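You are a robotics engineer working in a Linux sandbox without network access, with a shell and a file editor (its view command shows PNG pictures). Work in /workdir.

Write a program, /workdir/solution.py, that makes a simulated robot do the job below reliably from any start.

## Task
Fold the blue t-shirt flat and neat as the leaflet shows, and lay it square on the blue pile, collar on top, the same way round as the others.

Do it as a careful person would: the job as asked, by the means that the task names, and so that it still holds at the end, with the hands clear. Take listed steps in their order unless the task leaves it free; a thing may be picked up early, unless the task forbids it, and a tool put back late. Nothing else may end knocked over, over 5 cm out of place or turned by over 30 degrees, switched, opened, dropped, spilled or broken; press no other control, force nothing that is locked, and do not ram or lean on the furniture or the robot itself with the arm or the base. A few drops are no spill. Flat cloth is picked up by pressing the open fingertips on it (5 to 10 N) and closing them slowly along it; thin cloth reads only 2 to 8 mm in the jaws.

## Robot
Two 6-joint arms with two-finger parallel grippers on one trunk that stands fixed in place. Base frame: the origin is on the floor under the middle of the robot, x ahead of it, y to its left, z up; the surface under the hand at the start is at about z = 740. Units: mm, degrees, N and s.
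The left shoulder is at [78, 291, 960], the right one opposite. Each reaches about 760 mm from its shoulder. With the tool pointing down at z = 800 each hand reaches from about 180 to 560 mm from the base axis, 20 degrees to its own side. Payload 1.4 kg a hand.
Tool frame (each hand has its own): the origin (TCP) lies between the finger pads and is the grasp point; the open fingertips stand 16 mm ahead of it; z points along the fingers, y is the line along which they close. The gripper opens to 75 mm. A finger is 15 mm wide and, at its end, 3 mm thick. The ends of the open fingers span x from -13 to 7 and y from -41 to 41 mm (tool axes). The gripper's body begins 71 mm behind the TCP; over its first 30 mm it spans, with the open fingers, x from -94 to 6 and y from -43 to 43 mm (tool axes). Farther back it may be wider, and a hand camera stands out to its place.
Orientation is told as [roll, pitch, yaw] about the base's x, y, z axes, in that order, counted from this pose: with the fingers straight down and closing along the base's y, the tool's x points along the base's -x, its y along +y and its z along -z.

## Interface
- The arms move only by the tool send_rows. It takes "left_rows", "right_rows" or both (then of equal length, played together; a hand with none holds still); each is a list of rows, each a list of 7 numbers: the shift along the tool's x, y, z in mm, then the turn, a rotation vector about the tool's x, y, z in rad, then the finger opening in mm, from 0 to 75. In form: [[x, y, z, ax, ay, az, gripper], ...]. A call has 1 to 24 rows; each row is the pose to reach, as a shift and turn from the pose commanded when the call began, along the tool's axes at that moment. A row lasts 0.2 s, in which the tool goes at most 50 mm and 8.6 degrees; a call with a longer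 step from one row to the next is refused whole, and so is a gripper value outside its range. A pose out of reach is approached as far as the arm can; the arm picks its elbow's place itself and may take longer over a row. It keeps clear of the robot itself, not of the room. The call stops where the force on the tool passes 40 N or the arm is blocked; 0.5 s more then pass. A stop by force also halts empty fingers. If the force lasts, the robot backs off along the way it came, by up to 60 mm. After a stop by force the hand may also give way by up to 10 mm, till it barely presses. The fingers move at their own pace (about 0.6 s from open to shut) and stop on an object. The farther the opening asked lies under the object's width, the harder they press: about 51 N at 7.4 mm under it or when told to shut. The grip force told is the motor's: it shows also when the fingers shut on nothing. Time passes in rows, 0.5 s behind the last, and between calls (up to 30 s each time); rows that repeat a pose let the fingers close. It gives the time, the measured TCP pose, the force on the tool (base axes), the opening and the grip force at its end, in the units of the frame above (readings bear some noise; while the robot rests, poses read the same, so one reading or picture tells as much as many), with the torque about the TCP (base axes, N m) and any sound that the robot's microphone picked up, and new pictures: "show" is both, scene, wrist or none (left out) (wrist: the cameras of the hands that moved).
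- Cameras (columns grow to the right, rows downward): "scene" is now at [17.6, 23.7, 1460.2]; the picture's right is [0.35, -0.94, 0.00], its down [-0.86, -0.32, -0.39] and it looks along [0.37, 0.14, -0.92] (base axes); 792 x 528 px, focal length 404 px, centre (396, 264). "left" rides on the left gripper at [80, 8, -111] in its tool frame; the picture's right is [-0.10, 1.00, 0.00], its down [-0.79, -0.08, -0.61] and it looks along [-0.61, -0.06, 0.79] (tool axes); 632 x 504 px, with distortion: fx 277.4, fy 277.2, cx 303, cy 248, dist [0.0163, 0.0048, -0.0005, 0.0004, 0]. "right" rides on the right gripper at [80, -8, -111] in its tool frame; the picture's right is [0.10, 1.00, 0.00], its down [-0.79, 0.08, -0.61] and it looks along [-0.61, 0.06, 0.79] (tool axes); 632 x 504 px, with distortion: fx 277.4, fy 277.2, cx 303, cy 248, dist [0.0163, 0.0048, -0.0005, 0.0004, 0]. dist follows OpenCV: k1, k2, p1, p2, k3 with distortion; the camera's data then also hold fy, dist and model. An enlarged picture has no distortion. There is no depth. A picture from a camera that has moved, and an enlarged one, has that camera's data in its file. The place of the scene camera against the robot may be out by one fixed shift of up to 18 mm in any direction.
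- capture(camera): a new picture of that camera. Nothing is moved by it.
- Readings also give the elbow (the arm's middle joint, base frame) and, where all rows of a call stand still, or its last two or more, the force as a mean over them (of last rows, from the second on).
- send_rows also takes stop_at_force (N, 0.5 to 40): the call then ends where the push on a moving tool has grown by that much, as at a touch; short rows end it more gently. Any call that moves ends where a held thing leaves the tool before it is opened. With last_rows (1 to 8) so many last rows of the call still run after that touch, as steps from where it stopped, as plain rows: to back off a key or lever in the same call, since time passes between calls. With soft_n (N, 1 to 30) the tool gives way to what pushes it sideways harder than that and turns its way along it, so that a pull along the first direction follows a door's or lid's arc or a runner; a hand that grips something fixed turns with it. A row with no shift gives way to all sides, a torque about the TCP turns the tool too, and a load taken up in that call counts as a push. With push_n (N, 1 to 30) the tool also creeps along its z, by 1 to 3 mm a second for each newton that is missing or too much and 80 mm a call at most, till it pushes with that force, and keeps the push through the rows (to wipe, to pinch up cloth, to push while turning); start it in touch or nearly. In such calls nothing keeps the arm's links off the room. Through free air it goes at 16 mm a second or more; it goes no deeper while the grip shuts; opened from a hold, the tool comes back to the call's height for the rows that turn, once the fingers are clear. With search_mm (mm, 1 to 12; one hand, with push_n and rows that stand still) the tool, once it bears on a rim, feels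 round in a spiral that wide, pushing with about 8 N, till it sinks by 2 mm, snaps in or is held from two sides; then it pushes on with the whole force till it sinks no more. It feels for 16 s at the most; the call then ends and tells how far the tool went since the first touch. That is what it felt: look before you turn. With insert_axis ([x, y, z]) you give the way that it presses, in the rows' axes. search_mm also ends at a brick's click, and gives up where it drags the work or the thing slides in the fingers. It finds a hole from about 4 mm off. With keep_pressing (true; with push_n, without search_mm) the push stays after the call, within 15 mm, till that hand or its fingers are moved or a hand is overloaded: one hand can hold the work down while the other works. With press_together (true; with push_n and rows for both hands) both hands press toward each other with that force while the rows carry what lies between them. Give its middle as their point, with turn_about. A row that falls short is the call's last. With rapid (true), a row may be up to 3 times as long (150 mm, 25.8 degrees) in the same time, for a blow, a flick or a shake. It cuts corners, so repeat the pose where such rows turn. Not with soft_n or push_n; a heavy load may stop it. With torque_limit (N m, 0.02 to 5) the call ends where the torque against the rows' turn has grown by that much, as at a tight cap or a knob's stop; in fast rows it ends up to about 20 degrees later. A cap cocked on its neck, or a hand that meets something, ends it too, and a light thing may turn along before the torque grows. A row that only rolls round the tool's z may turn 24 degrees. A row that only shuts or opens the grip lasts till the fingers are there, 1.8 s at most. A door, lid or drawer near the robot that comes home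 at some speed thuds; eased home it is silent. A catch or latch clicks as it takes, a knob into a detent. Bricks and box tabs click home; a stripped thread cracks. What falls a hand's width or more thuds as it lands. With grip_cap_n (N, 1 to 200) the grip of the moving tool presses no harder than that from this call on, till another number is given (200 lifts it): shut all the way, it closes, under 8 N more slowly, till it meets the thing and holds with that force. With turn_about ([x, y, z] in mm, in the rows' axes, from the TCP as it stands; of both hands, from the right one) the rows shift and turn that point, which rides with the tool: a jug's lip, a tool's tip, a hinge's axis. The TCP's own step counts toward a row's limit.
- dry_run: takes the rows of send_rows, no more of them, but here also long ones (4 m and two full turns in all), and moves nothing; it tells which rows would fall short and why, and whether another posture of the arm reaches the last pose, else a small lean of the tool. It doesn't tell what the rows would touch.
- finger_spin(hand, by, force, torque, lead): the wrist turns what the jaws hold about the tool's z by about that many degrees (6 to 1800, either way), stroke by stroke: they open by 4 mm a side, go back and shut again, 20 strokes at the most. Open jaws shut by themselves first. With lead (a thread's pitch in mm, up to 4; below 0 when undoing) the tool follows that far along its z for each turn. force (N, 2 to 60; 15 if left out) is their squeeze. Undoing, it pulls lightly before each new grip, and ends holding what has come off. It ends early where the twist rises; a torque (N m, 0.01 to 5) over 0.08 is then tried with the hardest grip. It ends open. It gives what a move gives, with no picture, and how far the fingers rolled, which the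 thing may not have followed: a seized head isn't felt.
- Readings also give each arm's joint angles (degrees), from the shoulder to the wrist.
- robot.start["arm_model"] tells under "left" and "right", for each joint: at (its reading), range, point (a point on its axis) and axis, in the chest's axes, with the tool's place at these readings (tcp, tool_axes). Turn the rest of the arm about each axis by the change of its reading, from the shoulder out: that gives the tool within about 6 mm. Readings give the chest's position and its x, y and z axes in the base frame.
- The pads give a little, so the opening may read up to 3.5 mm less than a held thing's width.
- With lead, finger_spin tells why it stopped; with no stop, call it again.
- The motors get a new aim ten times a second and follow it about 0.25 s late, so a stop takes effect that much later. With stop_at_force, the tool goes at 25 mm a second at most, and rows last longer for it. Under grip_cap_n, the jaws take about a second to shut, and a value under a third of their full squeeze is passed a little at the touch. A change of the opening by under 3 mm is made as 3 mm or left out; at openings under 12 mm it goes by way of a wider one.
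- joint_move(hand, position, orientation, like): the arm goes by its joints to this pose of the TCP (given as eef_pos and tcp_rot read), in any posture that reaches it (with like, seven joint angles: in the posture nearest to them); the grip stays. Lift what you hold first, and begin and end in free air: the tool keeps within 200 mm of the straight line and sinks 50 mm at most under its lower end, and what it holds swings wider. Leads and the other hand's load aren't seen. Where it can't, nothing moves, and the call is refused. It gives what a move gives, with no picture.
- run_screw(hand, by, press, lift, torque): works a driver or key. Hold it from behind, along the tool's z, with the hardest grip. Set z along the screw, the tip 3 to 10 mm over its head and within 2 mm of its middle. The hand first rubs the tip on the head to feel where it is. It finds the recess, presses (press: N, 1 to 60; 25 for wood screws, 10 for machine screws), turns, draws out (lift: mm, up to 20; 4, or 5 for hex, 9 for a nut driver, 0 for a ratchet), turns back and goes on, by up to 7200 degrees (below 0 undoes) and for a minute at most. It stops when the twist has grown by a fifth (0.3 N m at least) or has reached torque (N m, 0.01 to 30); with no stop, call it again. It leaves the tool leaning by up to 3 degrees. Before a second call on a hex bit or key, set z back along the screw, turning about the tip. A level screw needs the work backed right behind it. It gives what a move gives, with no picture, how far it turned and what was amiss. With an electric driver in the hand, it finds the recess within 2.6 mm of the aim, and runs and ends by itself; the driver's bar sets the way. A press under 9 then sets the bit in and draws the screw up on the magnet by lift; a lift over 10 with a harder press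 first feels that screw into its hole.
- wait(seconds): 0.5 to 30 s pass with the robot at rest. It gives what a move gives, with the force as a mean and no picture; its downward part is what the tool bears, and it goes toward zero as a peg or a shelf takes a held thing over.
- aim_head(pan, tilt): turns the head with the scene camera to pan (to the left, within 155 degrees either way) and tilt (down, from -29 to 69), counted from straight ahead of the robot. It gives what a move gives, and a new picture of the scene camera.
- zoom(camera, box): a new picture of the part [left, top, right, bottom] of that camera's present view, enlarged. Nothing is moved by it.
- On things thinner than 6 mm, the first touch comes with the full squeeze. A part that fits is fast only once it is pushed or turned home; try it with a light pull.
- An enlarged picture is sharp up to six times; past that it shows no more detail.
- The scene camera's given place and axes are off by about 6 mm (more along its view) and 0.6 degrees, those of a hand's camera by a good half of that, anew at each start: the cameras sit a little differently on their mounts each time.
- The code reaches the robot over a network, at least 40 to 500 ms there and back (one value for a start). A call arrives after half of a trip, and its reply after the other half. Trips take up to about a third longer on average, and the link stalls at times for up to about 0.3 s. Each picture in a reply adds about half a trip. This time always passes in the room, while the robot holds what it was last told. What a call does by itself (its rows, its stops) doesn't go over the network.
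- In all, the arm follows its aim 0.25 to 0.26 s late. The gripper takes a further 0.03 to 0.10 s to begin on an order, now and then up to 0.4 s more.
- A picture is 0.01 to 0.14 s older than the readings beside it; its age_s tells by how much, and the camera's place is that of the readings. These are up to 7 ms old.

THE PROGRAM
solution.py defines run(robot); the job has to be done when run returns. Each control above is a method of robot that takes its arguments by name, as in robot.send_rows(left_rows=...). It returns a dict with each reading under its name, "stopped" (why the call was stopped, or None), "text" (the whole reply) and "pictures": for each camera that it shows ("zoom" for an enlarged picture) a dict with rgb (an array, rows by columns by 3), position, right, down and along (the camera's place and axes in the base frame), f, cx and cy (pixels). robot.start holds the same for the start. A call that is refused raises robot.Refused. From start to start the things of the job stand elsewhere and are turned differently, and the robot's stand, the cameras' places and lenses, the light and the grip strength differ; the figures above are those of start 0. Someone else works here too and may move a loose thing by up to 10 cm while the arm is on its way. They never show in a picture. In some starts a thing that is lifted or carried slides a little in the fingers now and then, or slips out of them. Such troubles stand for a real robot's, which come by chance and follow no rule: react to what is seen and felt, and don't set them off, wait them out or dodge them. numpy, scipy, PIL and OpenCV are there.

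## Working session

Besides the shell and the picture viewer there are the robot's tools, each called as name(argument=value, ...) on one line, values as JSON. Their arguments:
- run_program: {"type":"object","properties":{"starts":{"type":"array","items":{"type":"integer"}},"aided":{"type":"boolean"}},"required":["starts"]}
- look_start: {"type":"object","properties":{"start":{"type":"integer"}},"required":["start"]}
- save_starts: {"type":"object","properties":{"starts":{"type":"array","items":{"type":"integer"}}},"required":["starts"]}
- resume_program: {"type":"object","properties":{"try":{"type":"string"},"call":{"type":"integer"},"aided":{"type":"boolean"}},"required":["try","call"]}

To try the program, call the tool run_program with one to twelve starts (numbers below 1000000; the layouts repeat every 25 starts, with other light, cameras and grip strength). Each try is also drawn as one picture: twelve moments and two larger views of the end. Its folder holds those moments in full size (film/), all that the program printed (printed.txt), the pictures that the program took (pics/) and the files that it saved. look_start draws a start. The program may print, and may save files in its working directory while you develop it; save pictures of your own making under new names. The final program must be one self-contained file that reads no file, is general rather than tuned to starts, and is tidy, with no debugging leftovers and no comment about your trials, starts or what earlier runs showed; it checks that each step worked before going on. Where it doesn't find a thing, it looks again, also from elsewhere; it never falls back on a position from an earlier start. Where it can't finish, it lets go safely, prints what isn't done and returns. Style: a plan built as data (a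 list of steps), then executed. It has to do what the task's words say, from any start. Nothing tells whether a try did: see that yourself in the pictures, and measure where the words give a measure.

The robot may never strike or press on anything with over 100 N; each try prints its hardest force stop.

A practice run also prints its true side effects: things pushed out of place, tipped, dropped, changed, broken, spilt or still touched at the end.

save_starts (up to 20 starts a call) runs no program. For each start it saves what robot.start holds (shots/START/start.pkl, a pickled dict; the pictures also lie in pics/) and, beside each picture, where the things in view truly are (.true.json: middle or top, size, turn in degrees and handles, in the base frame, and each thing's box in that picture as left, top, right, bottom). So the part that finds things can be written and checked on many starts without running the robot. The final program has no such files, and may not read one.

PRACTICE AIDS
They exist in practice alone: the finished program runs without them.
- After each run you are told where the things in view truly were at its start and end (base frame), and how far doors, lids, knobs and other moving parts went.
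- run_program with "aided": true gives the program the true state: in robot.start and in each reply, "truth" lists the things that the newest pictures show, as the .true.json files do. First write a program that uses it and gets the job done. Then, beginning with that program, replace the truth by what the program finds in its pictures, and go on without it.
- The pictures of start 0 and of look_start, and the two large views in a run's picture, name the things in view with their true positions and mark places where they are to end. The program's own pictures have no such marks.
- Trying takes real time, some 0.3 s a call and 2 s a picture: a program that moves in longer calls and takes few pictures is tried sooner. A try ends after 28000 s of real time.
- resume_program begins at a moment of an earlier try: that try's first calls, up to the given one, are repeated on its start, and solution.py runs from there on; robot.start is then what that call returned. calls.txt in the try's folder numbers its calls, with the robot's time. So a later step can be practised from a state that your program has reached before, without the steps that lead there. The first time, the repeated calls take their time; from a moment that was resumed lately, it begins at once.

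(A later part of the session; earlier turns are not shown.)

```bash
cd /workdir/dev && cat exp.py && cat e12.py && cat e5.py e6.py && cat fake.py tops.py mont.py rect.py
```

```text
PARK={h:(vec(200,480*SIDE[h],965),ori(30*SIDE[h])) for h in HANDS}
def press(A,hs,want=8.,step=4.,low=4.5,high=13):
    f0={h:A.last[h+'_force'][2] for h in hs}; F={h:0 for h in hs}
    for it in range(12):
        dz={h:step if F[h]<2 else 1.5 if F[h]<low else -(F[h]-want)/6 if F[h]>high else 0 for h in hs}
        if not any(dz.values()): break
        A.shift({h:-dz[h]*UP for h in hs if dz[h]})
        F={h:A.last[h+'_force'][2]-f0[h] for h in hs}
    return F
def close(A,inward,n=6,**k):
    return A.move({h:[(A.aim[h][0]+d*min(1,i/n),None,A.gap[h]*max(0,1-i/n)) for i in range(1,n+3)] for h,d in inward.items()},**k)
def pinch_pose(A,h,P,inward,OP,other=None,spread=45,yaws=None):
    """P: place of the inner finger; inward: heading (deg) from outer to inner finger"""
    d,flip,tilt=grid(np.arange(-spread,spread+1,5.),[-90,90],np.arange(-15,38,5.))
    R=ori(inward+d+flip,tilt); w=np.stack([heading(inward+x) for x in d])
    tips=np.stack([P-w*OP/2-4*UP,P-4*UP+0*w,P-w*OP/2+50*UP],1)
    i,room=A.choose(h,tips,np.repeat(R[:,None],3,1),abs(d)+.3*abs(tilt)+(0 if yaws is None else .5*abs(wrap(inward+d+flip-yaws*SIDE[h]))),other)
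    log('pinch',h,P,'d',d[i],'yaw',inward+d[i]+flip[i],'tilt',tilt[i],'room',room)
    return R[i],w[i]
def carry_ori(A,h,R0,tips,Rpref,other=None,shares=None):
    a=np.stack(grid(*[np.arange(-75,76,15.)]*3),-1); a=a[np.linalg.norm(a,axis=1)<=100]
    R=Rotation.from_rotvec(np.radians(a)).as_matrix()@Rpref
    opts=blend(R0,R,np.linspace(0,1,len(tips)+1)[1:] if shares is None else shares)
    i,room=A.choose(h,tips,opts,np.linalg.norm(a,axis=1),other)
    log('carry',h,a[i],'room',room)
    return opts[i]
def side_fold(A,S,a,s,OPf=32,OPn=32,un=None,nin=0,vn=158,phi=0,phin=0,HK=.7,ENDZ=18,sweep=20,W=90,pics=False,spread=10):
    far,near=('right','left') if s<0 else ('left','right'); ax=heading(a+90*s); fa=heading(a)
    P={far:S(333,s*(258-OPf)),near:S(un,s*vn)}; OP={far:OPf,near:OPn}; R={};w={}
    R[far],w[far]=pinch_pose(A,far,P[far],a-90*s,OPf)
    R[near],w[near]=pinch_pose(A,near,P[near],a-s*nin,OPn,posture(far,P[far],R[far])[2],spread=spread)
    R[far],w[far]=pinch_pose(A,far,P[far],a-90*s,OPf,posture(near,P[near],R[near])[2])
    c={h:P[h]-w[h]*OP[h]/2 for h in P}
    A.travel({h:(c[h]+60*UP,R[h]) for h in P},gap=OP)
    A.move({h:[(c[h]+8*UP,None,None)] for h in P})
    press(A,list(P))
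    if pics: A.robot.capture(camera=near)
    close(A,{h:w[h]*OP[h]/2 for h in P})
    T=np.linspace(0,np.pi,17)[1:]; paths={}; other=None
    for h in (far,near,far):
        r=(P[h]-S(0,s*W))@ax
        tips=np.array([P[h]+ax*r*(np.cos(t)-1)+UP*(HK*r*np.sin(t)+4+(ENDZ-4)*t/np.pi) for t in T])
        Rs=carry_ori(A,h,R[h],tips,turn(fa,s*(phi if h==far else phin))@R[h],other)
        other=posture(h,tips,Rs)[2]; paths[h]=[(p,r,0) for p,r in zip(tips,Rs)]
    A.move(paths,**({'show':'wrist'} if pics else {}))
    A.move({h:[(None,None,24)]*2+[(A.aim[h][0]-ax*sweep,None,24),(A.aim[h][0]-ax*sweep+60*UP,None,24)] for h in P},step=15)
def look(A):
    A.travel(PARK)
    L=A.robot.zoom(camera='scene',box=[196,90,596,357]); t=truth(L)
    if t: log('TRUTH',t[0]['own_corners'],t[0]['top_z'],t[0]['neck'])
    return L
def radial(h,P):
    d=P-arm_base(h); return np.degrees(np.arctan2(d[1],d[0]))
def drag(A,h,P,d,z=0,force=5,gap=0):
    yaw,tilt,spin=grid([radial(h,P)],np.arange(-15,61,5.),np.arange(-90,91,15.)); R=ori(yaw,tilt,spin)
    i,room=A.choose(h,np.array([P,P+d,P+d+50*UP,P+50*UP]),np.repeat(R[:,None],4,1),.3*abs(tilt)+.05*abs(spin))
    log('drag',tilt[i],spin[i],room)
    A.travel({h:(P+50*UP,R[i])},gap={h:gap}); A.move({h:[(P+(z+10)*UP,None,None)]}); press(A,[h],force)
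    A.shift({h:d},step=8); A.shift({h:50*UP})
def hem_fold2(A,S,a,hands,OP=36,vg=62,UE=412,H=190,XL=230,ENDZ=30,phi=0,tilt=30,pics=False,sweep=25,out=4,rel=24,**k):
    fa=heading(a); P={h:S(OP-out,SIDE[h]*vg) for h in hands}
    R={h:ori(a-90*SIDE[h],tilt) for h in hands}
    c={h:P[h]-fa*OP/2 for h in P}
    log('hem room',[A.slack(h,c[h],R[h])[0] for h in P])
    A.travel({h:(c[h]+70*UP,R[h]) for h in P},gap={h:OP for h in P})
    A.move({h:[(c[h]+12*UP,None,None)] for h in P})
    press(A,list(P))
    if pics: A.robot.capture(camera=hands[0])
    close(A,{h:fa*OP/2 for h in P},n=7)
    top={h:P[h]+fa*(XL-P[h][0])+H*UP for h in P}
    A.move({h:[(top[h],None,0)] for h in P},step=20,show='both')
    t=truth(A.last)[0]; log('TRUTH',t['own_corners'],t['neck'])
    n=np.array(t['neck']); paths={}; other=None
    T=np.linspace(0,np.pi/2,13)[1:]
    for h in hands if len(hands)==1 else ('left','right','left'):
        r=(n-top[h])@fa-(434-UE)-(OP-out)
        tips=np.array([top[h]+fa*r*np.sin(t)+UP*(H-ENDZ)*(np.cos(t)-1) for t in T])
        Rs=carry_ori(A,h,R[h],tips,turn(heading(a+90),phi)@R[h],other)
        other=posture(h,tips,Rs)[2]; paths[h]=[(p,r,0) for p,r in zip(tips,Rs)]
    A.move(paths,**({'show':'both'} if pics else {}))
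    A.move({h:[(None,None,rel)]*2+[(A.aim[h][0]+fa*sweep,None,rel),(A.aim[h][0]+fa*sweep+60*UP,None,rel)] for h in P},step=15)
def turn_over(A,E,a,C,b,OP=50,out=8,scoop=15,place=15,HL=235,over=25,pics=True,rel=30,sweep=15,HALF=112,low=30):
    h='left'; fa=heading(a); fb=heading(b); R=ori(a,scoop,-90)
    c=E+fa*(OP/2-out)+UP*(OP/2*np.sin(np.radians(scoop)))
    A.travel({h:(c+70*UP,R)},gap={h:OP}); A.move({h:[(c+14*UP,None,None)]}); press(A,[h])
    if pics: A.robot.capture(camera=h)
    close(A,{h:fa*OP*.3-UP*(OP/2*np.sin(np.radians(scoop)))},n=7)
    p0=A.aim[h][0]; up=p0*vec(1,1,0)+fa*90+UP*(740+HL+25)
    far=C+fb*(HALF+over); far[2]=740+HL+25
    def pick(p,spin,yaw):
        tl=np.arange(0,61,5.); Rs=ori(radial(h,p),tl,yaw+spin-radial(h,p))
        i,room=A.choose(h,p[None],Rs[:,None],tl*.3); log('pick',p,tl[i],room); return Rs[i]
    A.move({h:[(up,pick(up,-90,a),0)]},step=25,show='both')
    path=[]
    for s in np.linspace(0,1,9)[1:]:
        p=up+(far-up)*s; path.append((p,pick(p,-90+180*s,a+(b-a)*s),0))
    A.move({h:path},step=25,hold=2,show='both')
    grip=OP*.8-out
    end=C-fb*(HALF-grip); end[2]=782+low
    start=far-UP*35; T=np.linspace(0,np.pi/2,11)[1:]; Rs=blend(A.aim[h][1],ori(b,place,90),T/T[-1])
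    path=[(start,None,0)]+[(vec(*(start+(end-start)*np.sin(t))[:2],start[2]+(end-start)[2]*(.5*(1-np.cos(t))+.5*t/T[-1])),r,0) for t,r in zip(T,Rs)]
    log('room',[round(float(A.slack(h,p,r)[0])) for p,r,_ in path[1:]])
    A.move({h:path[:5]},step=20,show='both'); A.move({h:path[5:]},step=20,show='both')
    A.move({h:[(None,None,rel)]*2+[(end-fb*sweep,None,rel),(end-fb*sweep+60*UP,None,rel)]},step=12)
def flip2(A,E,a,G,OP=55,out=8,vg=62,tilt=30,scoop=15,HL=205,HT=165,ENDZ=22,phi=0,rel=30,sweep=25,run=215,pics=True,stay=.5):
    fa=heading(a); side=heading(a+90); R={h:turn(side,-scoop)@ori(a-90*SIDE[h],tilt) for h in HANDS}
    rise=OP/2*np.sin(np.radians(scoop))
    c={h:E+fa*(OP/2-out)+side*SIDE[h]*vg+UP*rise for h in HANDS}
    A.travel({h:(c[h]+70*UP,R[h]) for h in c},gap={h:OP for h in c}); A.move({h:[(c[h]+5*UP,None,None)] for h in c}); press(A,HANDS,step=3)
    close(A,{h:fa*OP*stay-UP*rise for h in c},n=8)
    end={h:G+fa*70+side*SIDE[h]*vg+UP*ENDZ for h in c}
    top={h:end[h]-fa*run+UP*(HL-ENDZ) for h in c}
    A.move({h:[(A.aim[h][0]+fa*20+UP*80,None,0),(A.aim[h][0]+UP*HL,None,0),(top[h],None,0)] for h in c},step=25,hold=1)
    T=np.linspace(0,np.pi/2,13); paths={}; other=None
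    for h in ('left','right','left'):
        tips=np.array([end[h]-fa*(run-15)*(1-.5*np.sin(t)-.5*t/T[-1])+UP*(HT-ENDZ)*(.5*np.cos(t)+.5*(1-t/T[-1])) for t in T])
        Rs=carry_ori(A,h,R[h],tips,turn(side,phi)@ori(a-90*SIDE[h],tilt),other)
        other=posture(h,tips,Rs)[2]; paths[h]=[(p,r,0) for p,r in zip(tips,Rs)]
    A.move({h:p[:5] for h,p in paths.items()},show='wrist'); A.move({h:p[5:] for h,p in paths.items()},show='wrist')
    A.move({h:[(None,None,rel)]*2+[(A.aim[h][0]+fa*sweep,None,rel),(A.aim[h][0]+fa*sweep+60*UP,None,rel)] for h in c},step=15)
def twirl(A,h,C,by,z=15,force=5,gap=75):
    y0=radial(h,C)-by/2
    A.travel({h:(C+80*UP,ori(y0))},gap={h:gap}); A.move({h:[(C+z*UP,None,None)]}); press(A,[h],force,step=4)
    A.move({h:[(None,ori(y0+by*s),None) for s in np.linspace(0,1,37)[1:]]},show='wrist'); A.shift({h:70*UP})
def onto(A,E,a,C,b,OP=55,out=8,scoop=15,HZ=50,ENDZ=22,grip=40,rel=30,sweep=25,place=15,pics=True):
    h='left'; fa=heading(a); w=heading(a-90); R=turn(fa,-scoop)@ori(a); rise=OP/2*np.sin(np.radians(scoop))
    c=E+w*(OP/2-out)+UP*rise
    A.travel({h:(c+80*UP,R)},gap={h:OP}); A.move({h:[(c+5*UP,None,None)]}); press(A,[h],step=3)
    if pics: A.robot.capture(camera=h)
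    close(A,{h:w*OP/2-UP*rise},n=8)
    l=heading(b+90); R1=turn(heading(b),-place)@ori(b)
    A.move({h:[(C-l*(94+grip+25)+UP*HZ,R1,0)]},step=15,show='both')
    A.move({h:[(C-l*40+UP*HZ,R1,0)]},step=15,show='both')
    A.move({h:[(C+l*20+UP*(ENDZ+10),R1,0),(C+l*(94-grip)+UP*ENDZ,R1,0)]},step=15,show='both')
    A.move({h:[(None,None,rel)]*2+[(A.aim[h][0]+l*sweep,None,rel),(A.aim[h][0]+l*sweep+60*UP,None,rel)]},step=15)
def side_grip(A,h,E,a,s,OP=55,out=8,scoop=15):
    fa=heading(a); w=heading(a-90*s); R=turn(fa,-scoop*s)@ori(a); rise=OP/2*np.sin(np.radians(scoop))
    c=E+w*(OP/2-out)+UP*rise
    log('grip room',A.slack(h,c,R)[0])
    A.travel({h:(c+80*UP,R)},gap={h:OP}); A.move({h:[(c+5*UP,None,None)]}); press(A,[h],step=3)
    close(A,{h:w*OP/2-UP*rise},n=8)
    return R
def hang_over(A,E,a,C,b,HL=175,HT=125,run=175,ENDZ=22,rel=30,sweep=25,grip=40):
    h='left'; R=side_grip(A,h,E,a,1); l=heading(b+90); p=A.aim[h][0]
    end=C-l*(94-grip)+UP*ENDZ; top=end+l*run+UP*(HL-ENDZ); Rt=ori(b,10); R1=turn(heading(b),10)@ori(b)
    up=p-heading(a+90)*40; up[2]=top[2]
    log('room',A.slack(h,up,ori(a,15))[0],A.slack(h,top,Rt)[0],A.slack(h,end,R1)[0])
    A.move({h:[(up,ori(a,15),0)]},step=20,show='both')
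    A.move({h:[(top,Rt,0)]},step=25,hold=2,show='both')
    T=np.linspace(0,np.pi/2,13)
    path=[(end+l*(run-10)*(1-.5*np.sin(t)-.5*t/T[-1])+UP*(HT-ENDZ)*(.5*np.cos(t)+.5*(1-t/T[-1])),r,0) for t,r in zip(T,blend(Rt,R1,T/T[-1]))]
    A.move({h:path[:5]},show='both'); A.move({h:path[5:]},show='both')
    A.move({h:[(None,None,rel)]*2+[(A.aim[h][0]-l*sweep,None,rel),(A.aim[h][0]-l*sweep+60*UP,None,rel)]},step=15)
def roll(A,h,E,a,H=90,run=300,ENDZ=22,rel=30,sweep=25):
    R=side_grip(A,h,E,a,-1); l=heading(a+90); p=A.aim[h][0]; T=np.linspace(0,np.pi,21)[1:]
    tips=np.array([p+l*run*(1-np.cos(t))/2+UP*(H*np.sin(t)+ENDZ*t/np.pi) for t in T])
    Rs=carry_ori(A,h,R,tips,ori(a)); path=[(p,r,0) for p,r in zip(tips,Rs)]
    for i in range(0,20,5): A.move({h:path[i:i+5]},show='both')
    A.move({h:[(None,None,rel)]*2+[(A.aim[h][0]+l*sweep,None,rel),(A.aim[h][0]+l*sweep+60*UP,None,rel)]},step=15)
def final(A):
    A.travel({'left':(vec(130,520,965),ori(60))}); A.robot.aim_head(pan=45,tilt=55); L=A.robot.zoom(camera='scene',box=[306,204,486,324]); log(truth(L))
def side_grip(A,h,E,a,s,OP=48,out=8,scoop=3,pics=True):
    fa=heading(a); w=heading(a-90*s); R=turn(fa,-scoop*s)@ori(a); rise=OP/2*np.sin(np.radians(scoop))
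    c=E+w*(OP/2-out)+UP*rise
    log('grip room',A.slack(h,c,R)[0])
    A.travel({h:(c+80*UP,R)},gap={h:OP}); A.move({h:[(c+10*UP,None,None)]}); press(A,[h],step=3,low=6)
    p=A.aim[h][0]; box=[203,150,403,310]
    for k in (0,.35,.7,1):
        if k: A.move({h:[(p+(w*OP/2-UP*rise)*x,None,OP*(1-x)) for x in np.linspace(k-.3,k,3)]},hold=2*(k==1))
        if pics: A.robot.zoom(camera=h,box=box)
    return R
def hang_over(A,E,a,C,b,HL=175,HT=135,run=185,ENDZ=15,rel=26,sweep=40,grip=38,place=45,**k):
    h='left'; R=(under_grip if k.pop('under',0) else side_grip)(A,h,E,a,1,**k); l=heading(b+90); p=A.aim[h][0]
    end=C-l*(94-grip)+UP*ENDZ; top=end+l*run+UP*(HL-ENDZ); Rt=ori(b,10); R1=turn(heading(b),place)@ori(b)
    up=p-heading(a+90)*40; up[2]=top[2]
    log('room',A.slack(h,up,ori(a,15))[0],A.slack(h,top,Rt)[0],A.slack(h,end,R1)[0])
    A.move({h:[(p+50*UP,turn(heading(a),-25)@ori(a,5),0),(up,ori(a,15),0)]},step=20,show='both')
    A.move({h:[(top,Rt,0)]},step=25,hold=2,show='both')
    T=np.linspace(0,np.pi/2,13)
    path=[(end+l*(run-10)*(1-.5*np.sin(t)-.5*t/T[-1])+UP*(HT-ENDZ)*(.5*np.cos(t)+.5*(1-t/T[-1])),r,0) for t,r in zip(T,blend(Rt,R1,np.sin(T)))]
    A.move({h:path[:5]},show='both'); A.move({h:path[5:]},show='both')
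    y=R1[:,1]*np.sign(R1[2,1]); p=end+y*(rel-8)/2
    A.move({h:[(p,None,rel)]*2+[(p-l*sweep,None,rel),(p-l*(sweep+10)+60*UP,None,rel)]},step=10)
def under_grip(A,h,E,a,s,OP=55,scoop=58,deep=38,hold=True):
    fa=heading(a); w=heading(a-90*s); R=turn(fa,-scoop*s)@ori(a); y=R[:,1]*np.sign(R[2,1]); low=E-w*14
    c=low+y*OP/2; Rr=turn(fa,25*s)@ori(a); H=E+w*95
    log('grip room',A.slack(h,c,R)[0],arm_gap(posture(h,c+w*(deep+14),R)[2],posture('right',H,Rr)[2]))
    A.travel({h:(c+60*UP,R),'right':(H+70*UP,Rr)},gap={h:OP,'right':0}); A.move({h:[(c+6*UP,None,None)],'right':[(H+12*UP,None,None)]}); press(A,HANDS,step=3,low=2.5,want=4,high=8)
    box=[183,140,423,330]; A.robot.zoom(camera=h,box=box)
    for k in range(2):
        A.shift({h:w*(deep+14)/2},step=6); A.robot.zoom(camera=h,box=box)
    close(A,{h:-y*(OP-8)/2},n=8); A.robot.zoom(camera=h,box=box)
    A.shift({'right':80*UP}); A.travel({'right':PARK['right']})
    return R
def camof(L,k='zoom',off=(21.5,0,0)):
    c={a:(np.array(v,float) if isinstance(v,(list,tuple)) else v) for a,v in L['pictures'][k].items()}; c['position']=c['position']-off; return c
def packet(L,near,a0,z=752):
    try:
        c=camof(L); O=[cast(c,o,z)[:,:2] for o in blue_outlines(c)]
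    except KeyError: return near,a0,180,215
    o=min(O,key=lambda o:np.linalg.norm(o.mean(0)-near[:2])); best=None
    for a in a0+np.arange(-30,30.1,.5):
        q=o@turn(UP,a)[:2,:2]; m=np.median(q,0); e=[]; err=0
        for ax in (0,1):
            for s in (-1,1):
                k=(abs(q[:,1-ax]-m[1-ax])<(72,88)[ax])&(s*(q[:,ax]-m[ax])>50); e.append(np.median(q[k,ax])); err+=np.abs(q[k,ax]-e[-1]).mean()*(.3 if (ax,s)==(0,1) else 1)
        if best is None or err<best[0]: best=(err,a,e)
    _,a,e=best; cen=turn(UP,a)@vec((e[0]+e[1])/2,(e[2]+e[3])/2,740)
    log('packet',cen,a,'w',e[3]-e[2],'l',e[1]-e[0]); return cen,a,e[3]-e[2],e[1]-e[0]
def flip3(A,E,a,G,b,OP=52,out=8,vg=62,tilt=30,scoop=4,HL=210,HT=165,ENDZ=22,phi=0,rel=30,sweep=25,run=225):
    """E fold edge middle (far side), a heading from collar to fold; G place of the fold edge, b pile heading"""
    fa=heading(a); side=heading(a+90); R={h:turn(side,scoop)@ori(a-90*SIDE[h],tilt) for h in HANDS}
    rise=OP/2*np.sin(np.radians(scoop))
    c={h:E-fa*(OP/2-out)+side*SIDE[h]*vg+UP*rise for h in HANDS}
    log('flip room',[A.slack(h,c[h],R[h])[0] for h in c])
    A.travel({h:(c[h]+50*UP,R[h]) for h in c},gap={h:OP for h in c}); A.move({h:[(c[h]+10*UP,None,None)] for h in c}); press(A,HANDS,step=3)
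    close(A,{h:-fa*OP/2-UP*rise for h in c},n=8)
    fb=heading(b); sb=heading(b+90); end={h:G+fb*35+sb*SIDE[h]*vg+UP*ENDZ for h in c}
    top={h:end[h]+fb*run+UP*(HL-ENDZ) for h in c}; paths={}; other=None; T=np.linspace(0,np.pi/2,13)
    for h in ('left','right','left'):
        p=A.aim[h][0]; tips=np.array([p-fa*20+UP*80,p-fa*40+UP*HL,(p-fa*40+UP*HL+top[h])/2,top[h]])
        Rs=carry_ori(A,h,R[h],tips,ori(b-90*SIDE[h],tilt),other,shares=[.3,.7,.85,1]); other=posture(h,tips,Rs)[2]; paths[h]=[(p,r,0) for p,r in zip(tips,Rs)]
    A.move(paths,step=25,hold=1,show='wrist'); other=None
    for h in ('left','right','left'):
        tips=np.array([end[h]+fb*(run-15)*(1-.5*np.sin(t)-.5*t/T[-1])+UP*(HT-ENDZ)*(.5*np.cos(t)+.5*(1-t/T[-1])) for t in T])
        Rs=carry_ori(A,h,A.aim[h][1],tips,turn(sb,-phi)@ori(b-90*SIDE[h],tilt),other,shares=(T/T[-1])**2)
        other=posture(h,tips,Rs)[2]; paths[h]=[(p,r,0) for p,r in zip(tips,Rs)]
    A.move(paths,show='wrist')
    A.move({h:[(None,None,rel)]*2+[(A.aim[h][0]-fb*sweep,None,rel),(A.aim[h][0]-fb*sweep+60*UP,None,rel)] for h in c},step=15)
def tow(A,E,a,C,b,W,OP=44,out=-8,HZ=50,ENDZ=18,rel=40,sweep=15,place=0):
    h='left'; R=side_grip(A,h,E,a,1,OP=OP,out=out,scoop=0); grip=OP-out
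    l=heading(b+90); R1=turn(heading(b),-place)@ori(b)
    A.move({h:[(C-l*(94+grip+15)+UP*HZ,R1,0)]},step=15,show='both')
    A.move({h:[(C-l*40+UP*HZ,R1,0),(C+l*10+UP*(ENDZ+12),R1,0),(C+l*(W/2-grip)+UP*ENDZ,R1,0)]},step=15,show='both')
    p=A.aim[h][0]
    A.move({h:[(p+l*rel/4,None,rel/2),(p+l*rel/2,None,rel),(p+l*rel/2+UP*60,None,rel)]},step=8)
def run(robot):
    A=Arms(robot); C=vec(345,402,782); b=12
    c=vec(428,-4,740); twirl(A,'left',c,185,z=12); L=look(A); c,a,w,l=packet(L,c,0)
    G=C+heading(b-90)*250-heading(b)*110; G[2]=740
    flip3(A,c+heading(a)*l/2,a,G,b); L=look(A); c,a,w,l=packet(L,G+heading(b)*110,b)
    tow(A,c+heading(a+90)*w/2,a,C,b,w); final(A)
def run(robot):
    A=Arms(robot); S,a=shirt_frame(robot.start)
    k=variant(robot,KEYS)
    P=[dict(),dict(OP=50,HK=.7),dict(OP=32,ug=15,HK=.95),dict(OP=44,ug=35,UE=380,ENDZ=45)][k]
    robot.aim_head(pan=0,tilt=64)
    for s in (-1,1):
        t=truth(A.last); 
        side_fold(A,(lambda u,v,z=0:S(u,v-(9 if s>0 else 0),z)),a,s,un=35,vn=132,nin=90,spread=20,W=103,OPn=38,OPf=30,ENDZ=14,HK=.6)
        look(A)
    hem_fold(A,S,a,pics=True,**P); look(A)
def frame(x,y,a): return (lambda u,v,z=0: vec(x,y,740)+turn(UP,a)@vec(u,v,z)),a
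def run(robot):
    A=Arms(robot); S,a=frame(195,-3,0)
    drag(A,'right',S(408,0),vec(25,0,0))
    L=look(A); n=truth(L)[0]['neck']; S,a=frame(n[0]-429,n[1],0)
    hem_fold2(A,S,a,HANDS,pics=True,phi=20); look(A)
import pickle,json,numpy as np,sys
from scipy.spatial.transform import Rotation as Ro
D=np.diag([-1.,1,-1])
class Fake:
    class Refused(Exception): pass
    def __init__(s,k,G):
        s.G=G; s.start=pickle.load(open(f'/workdir/shots/{k}/start.pkl','rb'))
        s.T=[t for c in['scene','left','right'] for t in json.load(open(f'/workdir/shots/{k}/pics/000_{c}.true.json'))['things']]
        s.start['truth']=s.T; s.t=0; s.gap={h:75 for h in('left','right')}; s.bad={}
        s.c={h:(np.array(s.start[h+'_eef_pos']),Ro.from_euler('xyz',s.start[h+'_tcp_rot'],degrees=True).as_matrix()@D) for h in('left','right')}
    def rep(s):
        r=dict(s.start); r['text']=''; r['clock']=round(s.t,1)
        for h,(p,R) in s.c.items():
            pen=max(0,742-(p+16*R[:,2])[2]); r[h+'_eef_pos']=list(p+[0,0,pen*.8]); r[h+'_tcp_rot']=list(Ro.from_matrix(R@D).as_euler('xyz',degrees=True))
            r[h+'_force']=[0,0,round(pen*1.3,1)]; r[h+'_finger_gap']=max(3,s.gap[h]); r[h+'_mean force']=r[h+'_force']
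        return r
    def send_rows(s,left_rows=None,right_rows=None,**k):
        c0=dict(s.c); rows={h:r for h,r in(('left',left_rows),('right',right_rows)) if r}; n=len(list(rows.values())[0]); assert n<=24
        for i in range(n):
            for h,r in rows.items():
                p0,R0=c0[h]; p=p0+R0@r[i][:3]; R=R0@Ro.from_rotvec(r[i][3:6]).as_matrix()
                assert np.linalg.norm(p-s.c[h][0])<=50 and s.G['angle_between'](R,s.c[h][1])<=8.6,(np.linalg.norm(p-s.c[h][0]),s.G['angle_between'](R,s.c[h][1]))
                s.c[h]=(p,R); s.gap[h]=r[i][6]
            P={h:s.G['posture'](h,p+16*R[:,2],R) for h,(p,R) in s.c.items()}; rad=s.G['RADII']
            chk={'arms':s.G['arm_gap'](P['left'][2],P['right'][2])-5}
            for h in P:
                chk[h+' joint']=P[h][1]; chk[h+' plate']=(s.G['box_gap'](P[h][2][8:],*s.G['PLATE'])-rad[8:]).min()-5; chk[h+' table']=(P[h][2][8:-1,2]-rad[8:-1]).min()-740
            for a,v in chk.items():
                if v<0: k=(a,int(s.t//10)*10); s.bad[k]=min(s.bad.get(k,0),round(float(v),1))
            s.t+=.2
        s.t+=.9; return s.rep()
    def __getattr__(s,n): return lambda *a,**k: s.rep()
if __name__=='__main__':
    G={}; exec(compile(open('/workdir/solution.py').read(),'solution.py','exec'),G)
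    for k in sys.argv[1:]:
        f=Fake(k,G); import time; t=time.time()
        try: G['run'](f)
        except G['Failed'] as e: print('Failed',e)
        print('start',k,'sim t',round(f.t),'cpu',round(time.time()-t,1),f.bad)
import sys,glob,re,cv2,numpy as np
from rect import *
# tops.py RUNPREFIXES which(zoom idx list, comma) x0 x1 y0 y1 scale cols z
runs=sys.argv[1].split(','); idx=[int(i) for i in sys.argv[2].split(',')]; x0,x1,y0,y1=map(int,sys.argv[3:7]); s=float(sys.argv[7]); cols=int(sys.argv[8]); z=float(sys.argv[9]) if len(sys.argv)>9 else 745
ims=[]
for run in runs:
  for d in sorted(glob.glob(f'/workdir/runs/{run}_*'),key=lambda d:int(re.findall(r'start(\d+)',d)[0])):
    fs=sorted(glob.glob(d+'/pics/*zoom.png'))
    for i in idx:
        try: im=top(load(fs[i]),z,x0,x1,y0,y1,s)
        except IndexError: im=np.zeros((len(np.arange(x1,x0,-1/s)),len(np.arange(y1,y0,-1/s)),3),np.uint8)
        im=(255*(im/255.)**.75).astype(np.uint8)
        cv2.putText(im,run+'/'+d.split('start')[1]+':'+str(i),(30,30),0,.5,(255,255,0),2); ims.append(im)
while len(ims)%cols: ims.append(ims[0]*0)
cv2.imwrite('/workdir/pics/m.png',np.vstack([np.hstack(ims[i:i+cols]) for i in range(0,len(ims),cols)])[:,:,::-1])
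import sys,glob
from PIL import Image,ImageDraw
def mont(files,out='/workdir/pics/m.png',cols=3,w=528):
    ims=[Image.open(f).convert('RGB') for f in files]
    h=max(int(i.height*w/i.width) for i in ims)
    W=Image.new('RGB',(w*cols,h*((len(ims)+cols-1)//cols)))
    for k,(f,i) in enumerate(zip(files,ims)):
        i=i.resize((w,int(i.height*w/i.width)),Image.LANCZOS); ImageDraw.Draw(i).text((4,4),'/'.join(f.split('/')[-3:]).replace('pics/',''),fill=(255,255,0))
        W.paste(i,(w*(k%cols),h*(k//cols)))
    W.save(out)
if __name__=='__main__':
    mont(sys.argv[3:],cols=int(sys.argv[1]),w=int(sys.argv[2]))
import numpy as np,cv2,json,sys
def load(f):
    c=json.load(open(f.replace('.png','.json'))); c={k:(np.array(v) if isinstance(v,list) else v) for k,v in c.items()}
    c['rgb']=cv2.imread(f)[:,:,::-1].copy(); return c
def proj(c,P):
    d=P-c['position']; z=d@c['along']; x=d@c['right']/z; y=d@c['down']/z
    if 'dist' in c:
        k1,k2,p1,p2,k3=c['dist']; r=x*x+y*y; s=1+k1*r+k2*r*r
        x,y=x*s+2*p1*x*y+p2*(r+2*x*x),y*s+p1*(r+2*y*y)+2*p2*x*y
    return np.stack([c['cx']+c['f']*x,c['cy']+c.get('fy',c['f'])*y],-1)
def top(c,z=742,x0=100,x1=820,y0=-450,y1=650,s=1.,grid=True):
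    X,Y=np.meshgrid(np.arange(x1,x0,-1/s),np.arange(y1,y0,-1/s),indexing='ij')
    uv=proj(c,np.stack([X,Y,np.full_like(X,z)],-1)).astype(np.float32)
    im=cv2.remap(c['rgb'],uv[...,0],uv[...,1],cv2.INTER_CUBIC)
    if grid:
        for x in range(-(-x0//50)*50,x1,50):
            for y in range(-(-y0//50)*50,y1,50): cv2.circle(im,(int((y1-y)*s),int((x1-x)*s)),1,(255,0,0),-1)
            cv2.putText(im,str(x),(0,int((x1-x)*s)+4),0,.4,(255,255,255))
        for y in range(-(-y0//50)*50,y1,50): cv2.putText(im,str(y),(int((y1-y)*s)-12,12),0,.4,(255,255,255))
    return im
if __name__=='__main__':
    a=[int(v) for v in sys.argv[2:]]
    cv2.imwrite('/workdir/pics/m.png',top(load(sys.argv[1]),*a,s=1.4)[:,:,::-1])
```

resume_program(try="012_start11", call=44, aided=true)

```text
start 11: the program ran to its end; ended at 224 s after 47 calls; force stops 0; side effects: none; picture: runs/022_start11/film.png
truly, at the start (base frame, mm): blue t-shirt middle [428.0, 0.0, 742.0], its own corners (two of the hem, then the upper outer ends) [[197.0, -166.0, 742.0], [196.0, 167.0, 742.0], [543.0, 253.0, 743.0], [543.0, -252.0, 743.0]], the middle of its top edge [631.0, 0.0, 742.0], 100% lying open; folded blue t-shirt middle [345.0, 402.0, 771.0], turned -78.0 degrees; folded blue t-shirt middle [355.0, 414.0, 750.0], turned -80.0 degrees; leaflet middle [725.0, 355.0, 873.0], turned -90.0 degrees
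truly, at the end (base frame, mm): blue t-shirt middle [352.0, 333.0, 785.0], its own corners (two of the hem, then the upper outer ends) [[412.0, 319.0, 760.0], [444.0, 174.0, 745.0], [334.0, 439.0, 782.0], [378.0, 366.0, 791.0]], the middle of its top edge [453.0, 411.0, 787.0], 30% lying open; red pillar candle middle [237.0, 620.0, 771.0], turned 90.0 degrees; candle socket middle [237.0, 705.0, 748.0], turned 90.0 degrees; folded blue t-shirt middle [344.0, 409.0, 771.0], turned -80.0 degrees; folded blue t-shirt middle [355.0, 415.0, 750.0], turned -81.0 degrees; top frame middle [352.0, 660.0, 746.0], turned -90.0 degrees; lantern base middle [357.0, 830.0, 752.0], turned -90.0 degrees
```

```bash
cd /workdir/dev && ls ../runs/022_start11/pics && grep -E "packet|room|TRUTH|travel|>" ../runs/022_start11/log.txt | cut -c1-220; python3 tops.py 022 0,1,-1 180 620 -200 560 0.8 3 760
```

```text
066_zoom.json
066_zoom.png
072_left.json
072_left.png
074_left.json
074_left.png
078_zoom.json
078_zoom.png
097_left.json
097_left.png
097_right.json
097_right.png
098_left.json
098_left.png
098_right.json
098_right.png
103_zoom.json
103_zoom.png
109_zoom.json
109_zoom.png
112_zoom.json
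112_zoom.png
114_zoom.json
114_zoom.png
116_zoom.json
116_zoom.png
117_left.json
117_left.png
117_scene.json
117_scene.png
118_left.json
118_left.png
118_scene.json
118_scene.png
121_scene.json
121_scene.png
122_zoom.json
122_zoom.png
travel lack 0 [('left', 'right')]
travel lack 0 [('left', 'right')]
TRUTH [[359.0, 79.0, 746.0], [325.0, -18.0, 753.0], [447.0, 47.0, 757.0], [413.0, -29.0, 754.0]] 777.0 [334.0, 27.0, 742.0]
packet [432.9  -5.7 740. ] -22.5 w 180.01603524202514 l 219.28380540411285
flip room [np.float64(-77.86514320838728), np.float64(28.013035486415106)]
travel lack 2.1195085538571448 [('left', 'right')]
  > left hand out of reach, approached as far as the arm can: row 1 (row 1: joint 4 at its end (1 is at the shoulder); short by 24.0 mm and 0.0 degrees)
carry left [0. 0. 0.] room 8.751066917319307
carry right [ 15. -30.   0.] room 25.863666287487817
carry left [0. 0. 0.] room 8.751066917319307
carry left [0. 0. 0.] room 48.35125168440811
carry right [0. 0. 0.] room 16.6461709275204
carry left [0. 0. 0.] room 16.6461709275204
travel lack 0 [('left', 'right')]
TRUTH [[410.0, 255.0, 744.0], [476.0, 152.0, 745.0], [368.0, 225.0, 754.0], [407.0, 143.0, 762.0]] 807.0 [485.0, 199.0, 742.0]
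packet [385.  168.3 740. ] 20.5 w 176.50288309385684 l 199.46456984642288
grip room 46.0
travel lack 0 [('left', 'right')]
travel lack 0 [('left', 'right')]
```

View /workdir/runs/022_start11/film.png

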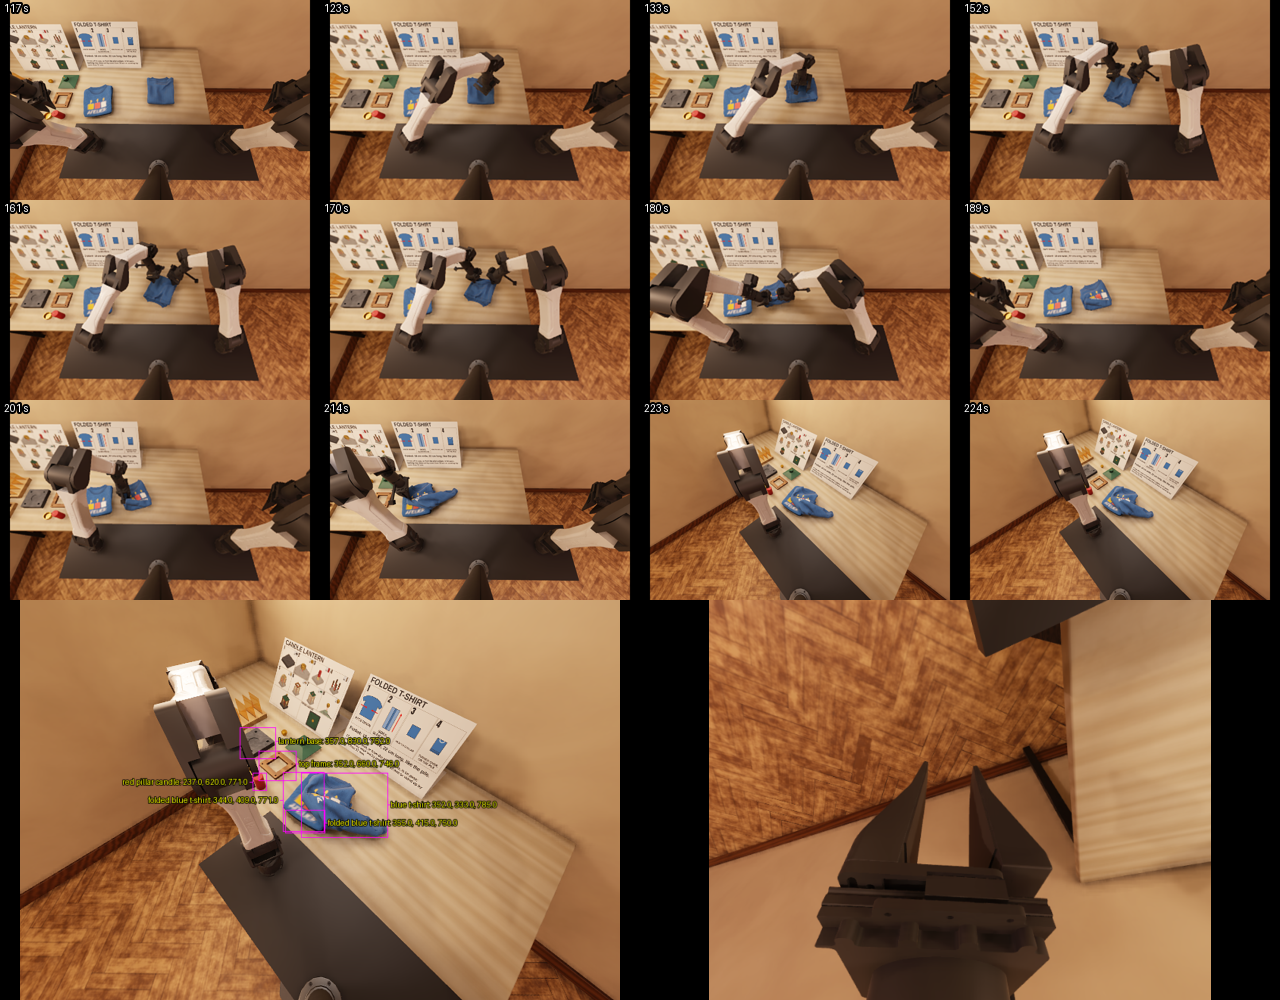

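View /workdir/pics/m.png

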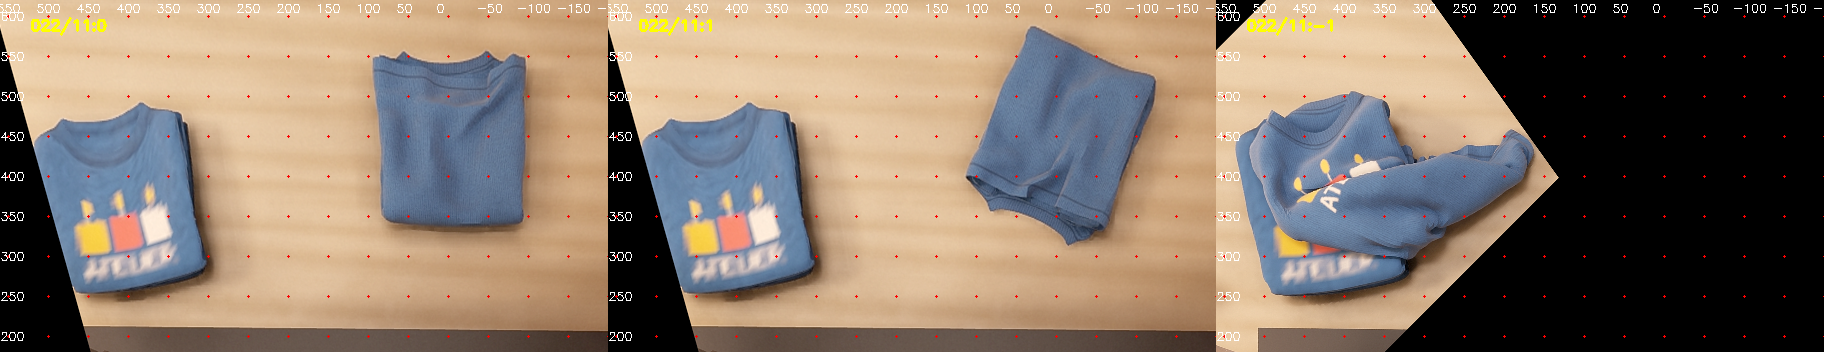

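```bash
cd /workdir/dev && python3 tops.py 022 2 200 560 20 560 1.6 1 760 && cp ../pics/m.png ../pics/m2.png; python3 mont.py 4 480 ../runs/022_start11/pics/{097_left,098_left,109_zoom,112_zoom,114_zoom,116_zoom,117_left,118_left}.png; tail -60 ../runs/022_start11/log.txt | cut -c1-170
```

```text
  t=152.2 r aim [493.8 -98.1 751.8] err [ 0.1 -2.8 19.9] ori [65. 30.  5.] F [0.4, -0.5, 0.3] gap 52.4 gf 0.0
  > left hand out of reach, approached as far as the arm can: row 1 (row 1: joint 4 at its end (1 is at the shoulder); short by 24.0 mm and 0.0 degrees)
  t=153.4 l aim [508.9  31.  782.1] err [-1.   1.6 -1. ] ori [-110.   30.   -4.] F [-0.8, 0.7, 0.3] gap 52.4 gf 0.1
  t=153.4 r aim [ 494.  -100.9  768.7] err [-0.2  0.6 -1.1] ori [65. 30.  5.] F [-0.5, -1.0, 0.1] gap 52.4 gf 0.0
  t=154.6 l aim [508.9  31.  779.1] err [-4.2  3.  -4.3] ori [-110.   30.   -5.] F [1.2, -0.3, -1.7] gap 52.4 gf 0.0
  t=154.6 r aim [ 494.  -100.9  765.7] err [-0.5  0.6 -0.6] ori [65. 30.  5.] F [-0.9, -1.8, 0.6] gap 52.4 gf 0.1
  t=155.8 l aim [508.9  31.  776.1] err [-5.8  3.6 -3.5] ori [-110.   30.   -6.] F [1.2, -1.1, -0.7] gap 52.4 gf 0.2
  t=155.8 r aim [ 494.  -100.9  762.7] err [-0.2  0.7 -0.8] ori [65. 30.  5.] F [-0.8, -0.1, 0.2] gap 52.4 gf 0.1
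  t=157.1 l aim [508.9  31.  773.1] err [-3.1  2.2 -2.4] ori [-110.   30.   -5.] F [0.5, 0.2, 1.2] gap 52.4 gf 0.0
  t=157.1 r aim [ 494.  -100.9  759.7] err [-0.2  0.4  0.1] ori [65. 30.  5.] F [-0.1, 0.0, -0.6] gap 52.4 gf 0.0
  t=158.3 l aim [508.9  31.  770.1] err [-2.   2.1  0.4] ori [-110.   30.   -5.] F [0.0, -0.8, 0.9] gap 52.4 gf 0.0
  t=158.3 r aim [ 494.  -100.9  756.7] err [0.1 1.  0.2] ori [65. 30.  5.] F [0.0, 0.4, 0.8] gap 52.4 gf 0.2
  t=159.6 l aim [508.9  31.  767.1] err [-1.3  1.8  0.1] ori [-110.   30.   -4.] F [-2.0, 1.0, 0.4] gap 52.4 gf 0.1
  t=159.6 r aim [ 494.  -100.9  753.7] err [0.4 0.7 0.4] ori [65. 30.  5.] F [-0.2, 0.2, 0.6] gap 52.4 gf 0.1
  t=160.8 l aim [508.9  31.  764.1] err [-1.9  1.8 -1.1] ori [-110.   30.   -5.] F [0.3, -0.2, 1.1] gap 52.4 gf 0.1
  t=160.8 r aim [ 494.  -100.9  750.7] err [ 0.6  0.6 -0.4] ori [65. 30.  5.] F [-1.0, -0.5, 3.1] gap 52.4 gf 0.0
  t=162.0 l aim [508.9  31.  761.1] err [-1.6  1.7  0.5] ori [-110.   30.   -4.] F [0.4, -0.2, 0.7] gap 52.4 gf 0.1
  t=162.0 r aim [ 494.  -100.9  749.2] err [0.9 1.  0.4] ori [65. 30.  5.] F [1.4, -1.0, 3.2] gap 52.4 gf 0.1
  t=163.3 l aim [508.9  31.  758.1] err [-1.2  1.7  0.2] ori [-110.   30.   -5.] F [2.0, -1.1, 1.3] gap 52.4 gf 0.1
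  t=163.3 r aim [ 494.  -100.9  747.7] err [0.7 1.2 1.3] ori [65. 30.  5.] F [0.2, -1.2, 2.8] gap 52.4 gf 0.2
  t=164.5 l aim [508.9  31.  755.1] err [-1.3  1.8  0.9] ori [-110.   30.   -4.] F [-2.0, 0.8, 2.4] gap 52.4 gf 0.0
  t=164.5 r aim [ 494.  -100.9  746.2] err [1.  1.4 2.1] ori [65. 30.  5.] F [-1.3, -1.3, 4.7] gap 52.4 gf 0.1
  t=165.7 l aim [508.9  31.  753.6] err [-1.9  2.   1.5] ori [-110.   30.   -5.] F [-1.8, 0.9, 3.1] gap 52.4 gf 0.1
  t=165.7 r aim [ 494.  -100.9  744.7] err [1.1 2.1 2.7] ori [65. 30.  5.] F [-2.1, -1.7, 6.6] gap 52.4 gf 0.0
  t=166.9 l aim [508.9  31.  752.1] err [-1.9  1.1  1.7] ori [-110.   30.   -5.] F [1.3, 0.4, 5.3] gap 52.4 gf 0.1
  t=169.9 l aim [484.8  40.9 750.3] err [ 2.2 -3.8  3.3] ori [-111.   32.   -3.] F [0.9, -0.7, 2.2] gap 7.0 gf 15.0
  t=169.9 r aim [470.  -91.  742.9] err [12.   4.1  6. ] ori [66. 32.  3.] F [0.0, -1.7, 8.6] gap 7.1 gf 25.5
carry left [0. 0. 0.] room 8.751066917319307
carry right [ 15. -30.   0.] room 25.863666287487817
carry left [0. 0. 0.] room 8.751066917319307
  t=175.1 l aim [530.8 249.3 950. ] err [ 0.9  1.2 -0.5] ori [-78.  29.  -0.] F [3.0, 0.2, 0.4] gap 6.5 gf 12.0
  t=175.1 r aim [556.6 128.  950. ] err [-0.7  0.1 -1.5] ori [122.  33. -39.] F [0.6, -0.3, -0.5] gap 7.0 gf 24.5
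carry left [0. 0. 0.] room 48.35125168440811
carry right [0. 0. 0.] room 16.6461709275204
carry left [0. 0. 0.] room 16.6461709275204
  t=179.6 l aim [310.7 202.5 762. ] err [0.3 1.1 3.7] ori [-78.  30.  -0.] F [-0.8, -0.3, 0.8] gap 6.5 gf 11.3
  t=179.6 r aim [336.5  81.2 762. ] err [3.3 1.8 0.9] ori [103.  30.  -1.] F [-0.9, -2.2, 2.0] gap 6.8 gf 24.2
  t=183.1 l aim [286.3 197.3 822. ] err [-1.   1.9  2.1] ori [-78.  29.  -1.] F [1.1, 0.6, -0.8] gap 30.4 gf 0.0
  t=183.1 r aim [312.1  76.  822. ] err [ 0.  -0.1 -2.9] ori [102.  30.   0.] F [0.1, -0.7, 0.1] gap 29.8 gf 0.1
travel lack 0 [('left', 'right')]
  t=189.1 l aim [200. 480. 965.] err [2.  0.3 5.7] ori [30. -0.  1.] F [-1.0, 0.2, 0.0] gap 30.4 gf 0.2
  t=189.1 r aim [ 200. -480.  965.] err [ 2.4  0.5 -2. ] ori [-30.  -0.   0.] F [1.2, -1.2, 0.0] gap 29.8 gf 0.0
TRUTH [[410.0, 255.0, 744.0], [476.0, 152.0, 745.0], [368.0, 225.0, 754.0], [407.0, 143.0, 762.0]] 807.0 [485.0, 199.0, 742.0]
packet [385.  168.3 740. ] 20.5 w 176.50288309385684 l 199.46456984642288
grip room 46.0
travel lack 0 [('left', 'right')]
  t=193.4 l aim [364.6 222.9 820. ] err [-0.1  2.6  2.3] ori [20. -1.  0.] F [-0.2, -0.5, 0.3] gap 44.4 gf 0.0
  t=195.0 l aim [364.6 222.9 750. ] err [-1.7  2.   3.1] ori [20. -1.  0.] F [-0.7, 0.5, 0.8] gap 44.4 gf 0.1
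  t=196.2 l aim [364.6 222.9 747. ] err [-1.8  2.2  3.6] ori [20. -1.  0.] F [0.2, 1.2, 3.5] gap 44.4 gf 0.0
  t=197.3 l aim [364.6 222.9 745.5] err [-2.2  2.1  4.2] ori [20. -1.  0.] F [0.6, -0.4, 5.2] gap 44.4 gf 0.1
  t=198.6 l aim [364.6 222.9 744. ] err [-2.   2.4  4.4] ori [21. -1.  0.] F [1.4, 0.3, 7.6] gap 44.4 gf 0.3
  t=200.9 l aim [367.3 215.7 744. ] err [-3.7  3.4  4.2] ori [20. -1.  1.] F [0.0, 1.1, 6.6] gap 26.2 gf 1.0
  t=203.5 l aim [370.  208.5 744. ] err [-4.8  5.1  3.7] ori [20. -1.  1.] F [-0.7, 2.2, 7.8] gap 14.1 gf 0.1
  t=206.2 l aim [372.3 202.3 744. ] err [-6.   6.7  3.7] ori [20. -1.  2.] F [-1.8, 2.8, 7.6] gap 6.0 gf 40.3
  t=209.3 l aim [378.5 244.5 832. ] err [-0.2  0.2  0.7] ori [12. -1.  0.] F [-0.7, 0.2, -1.1] gap 6.0 gf 40.3
  t=213.8 l aim [337.5 437.5 800. ] err [-2.  -0.1  3.4] ori [13. -1.  0.] F [-0.2, -1.5, -0.2] gap 6.0 gf 40.0
  t=217.7 l aim [333.3 457.  860. ] err [0.2 1.  2.8] ori [12. -1.  0.] F [-1.7, 1.1, -0.8] gap 40.0 gf 0.1
travel lack 0 [('left', 'right')]
  t=221.1 l aim [130. 520. 965.] err [1.5 0.7 6.6] ori [60. -0.  1.] F [-0.7, 1.0, 0.0] gap 40.0 gf 0.1
[{'name': 'blue t-shirt', 'centre': [352.0, 333.0, 785.0], 'corners': [[370.0, 174.0, 765.0], [431.0, 157.0, 743.0], [401.0, 487.0, 783.0], [300.0, 447.0, 792.0]], 'top_z
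```

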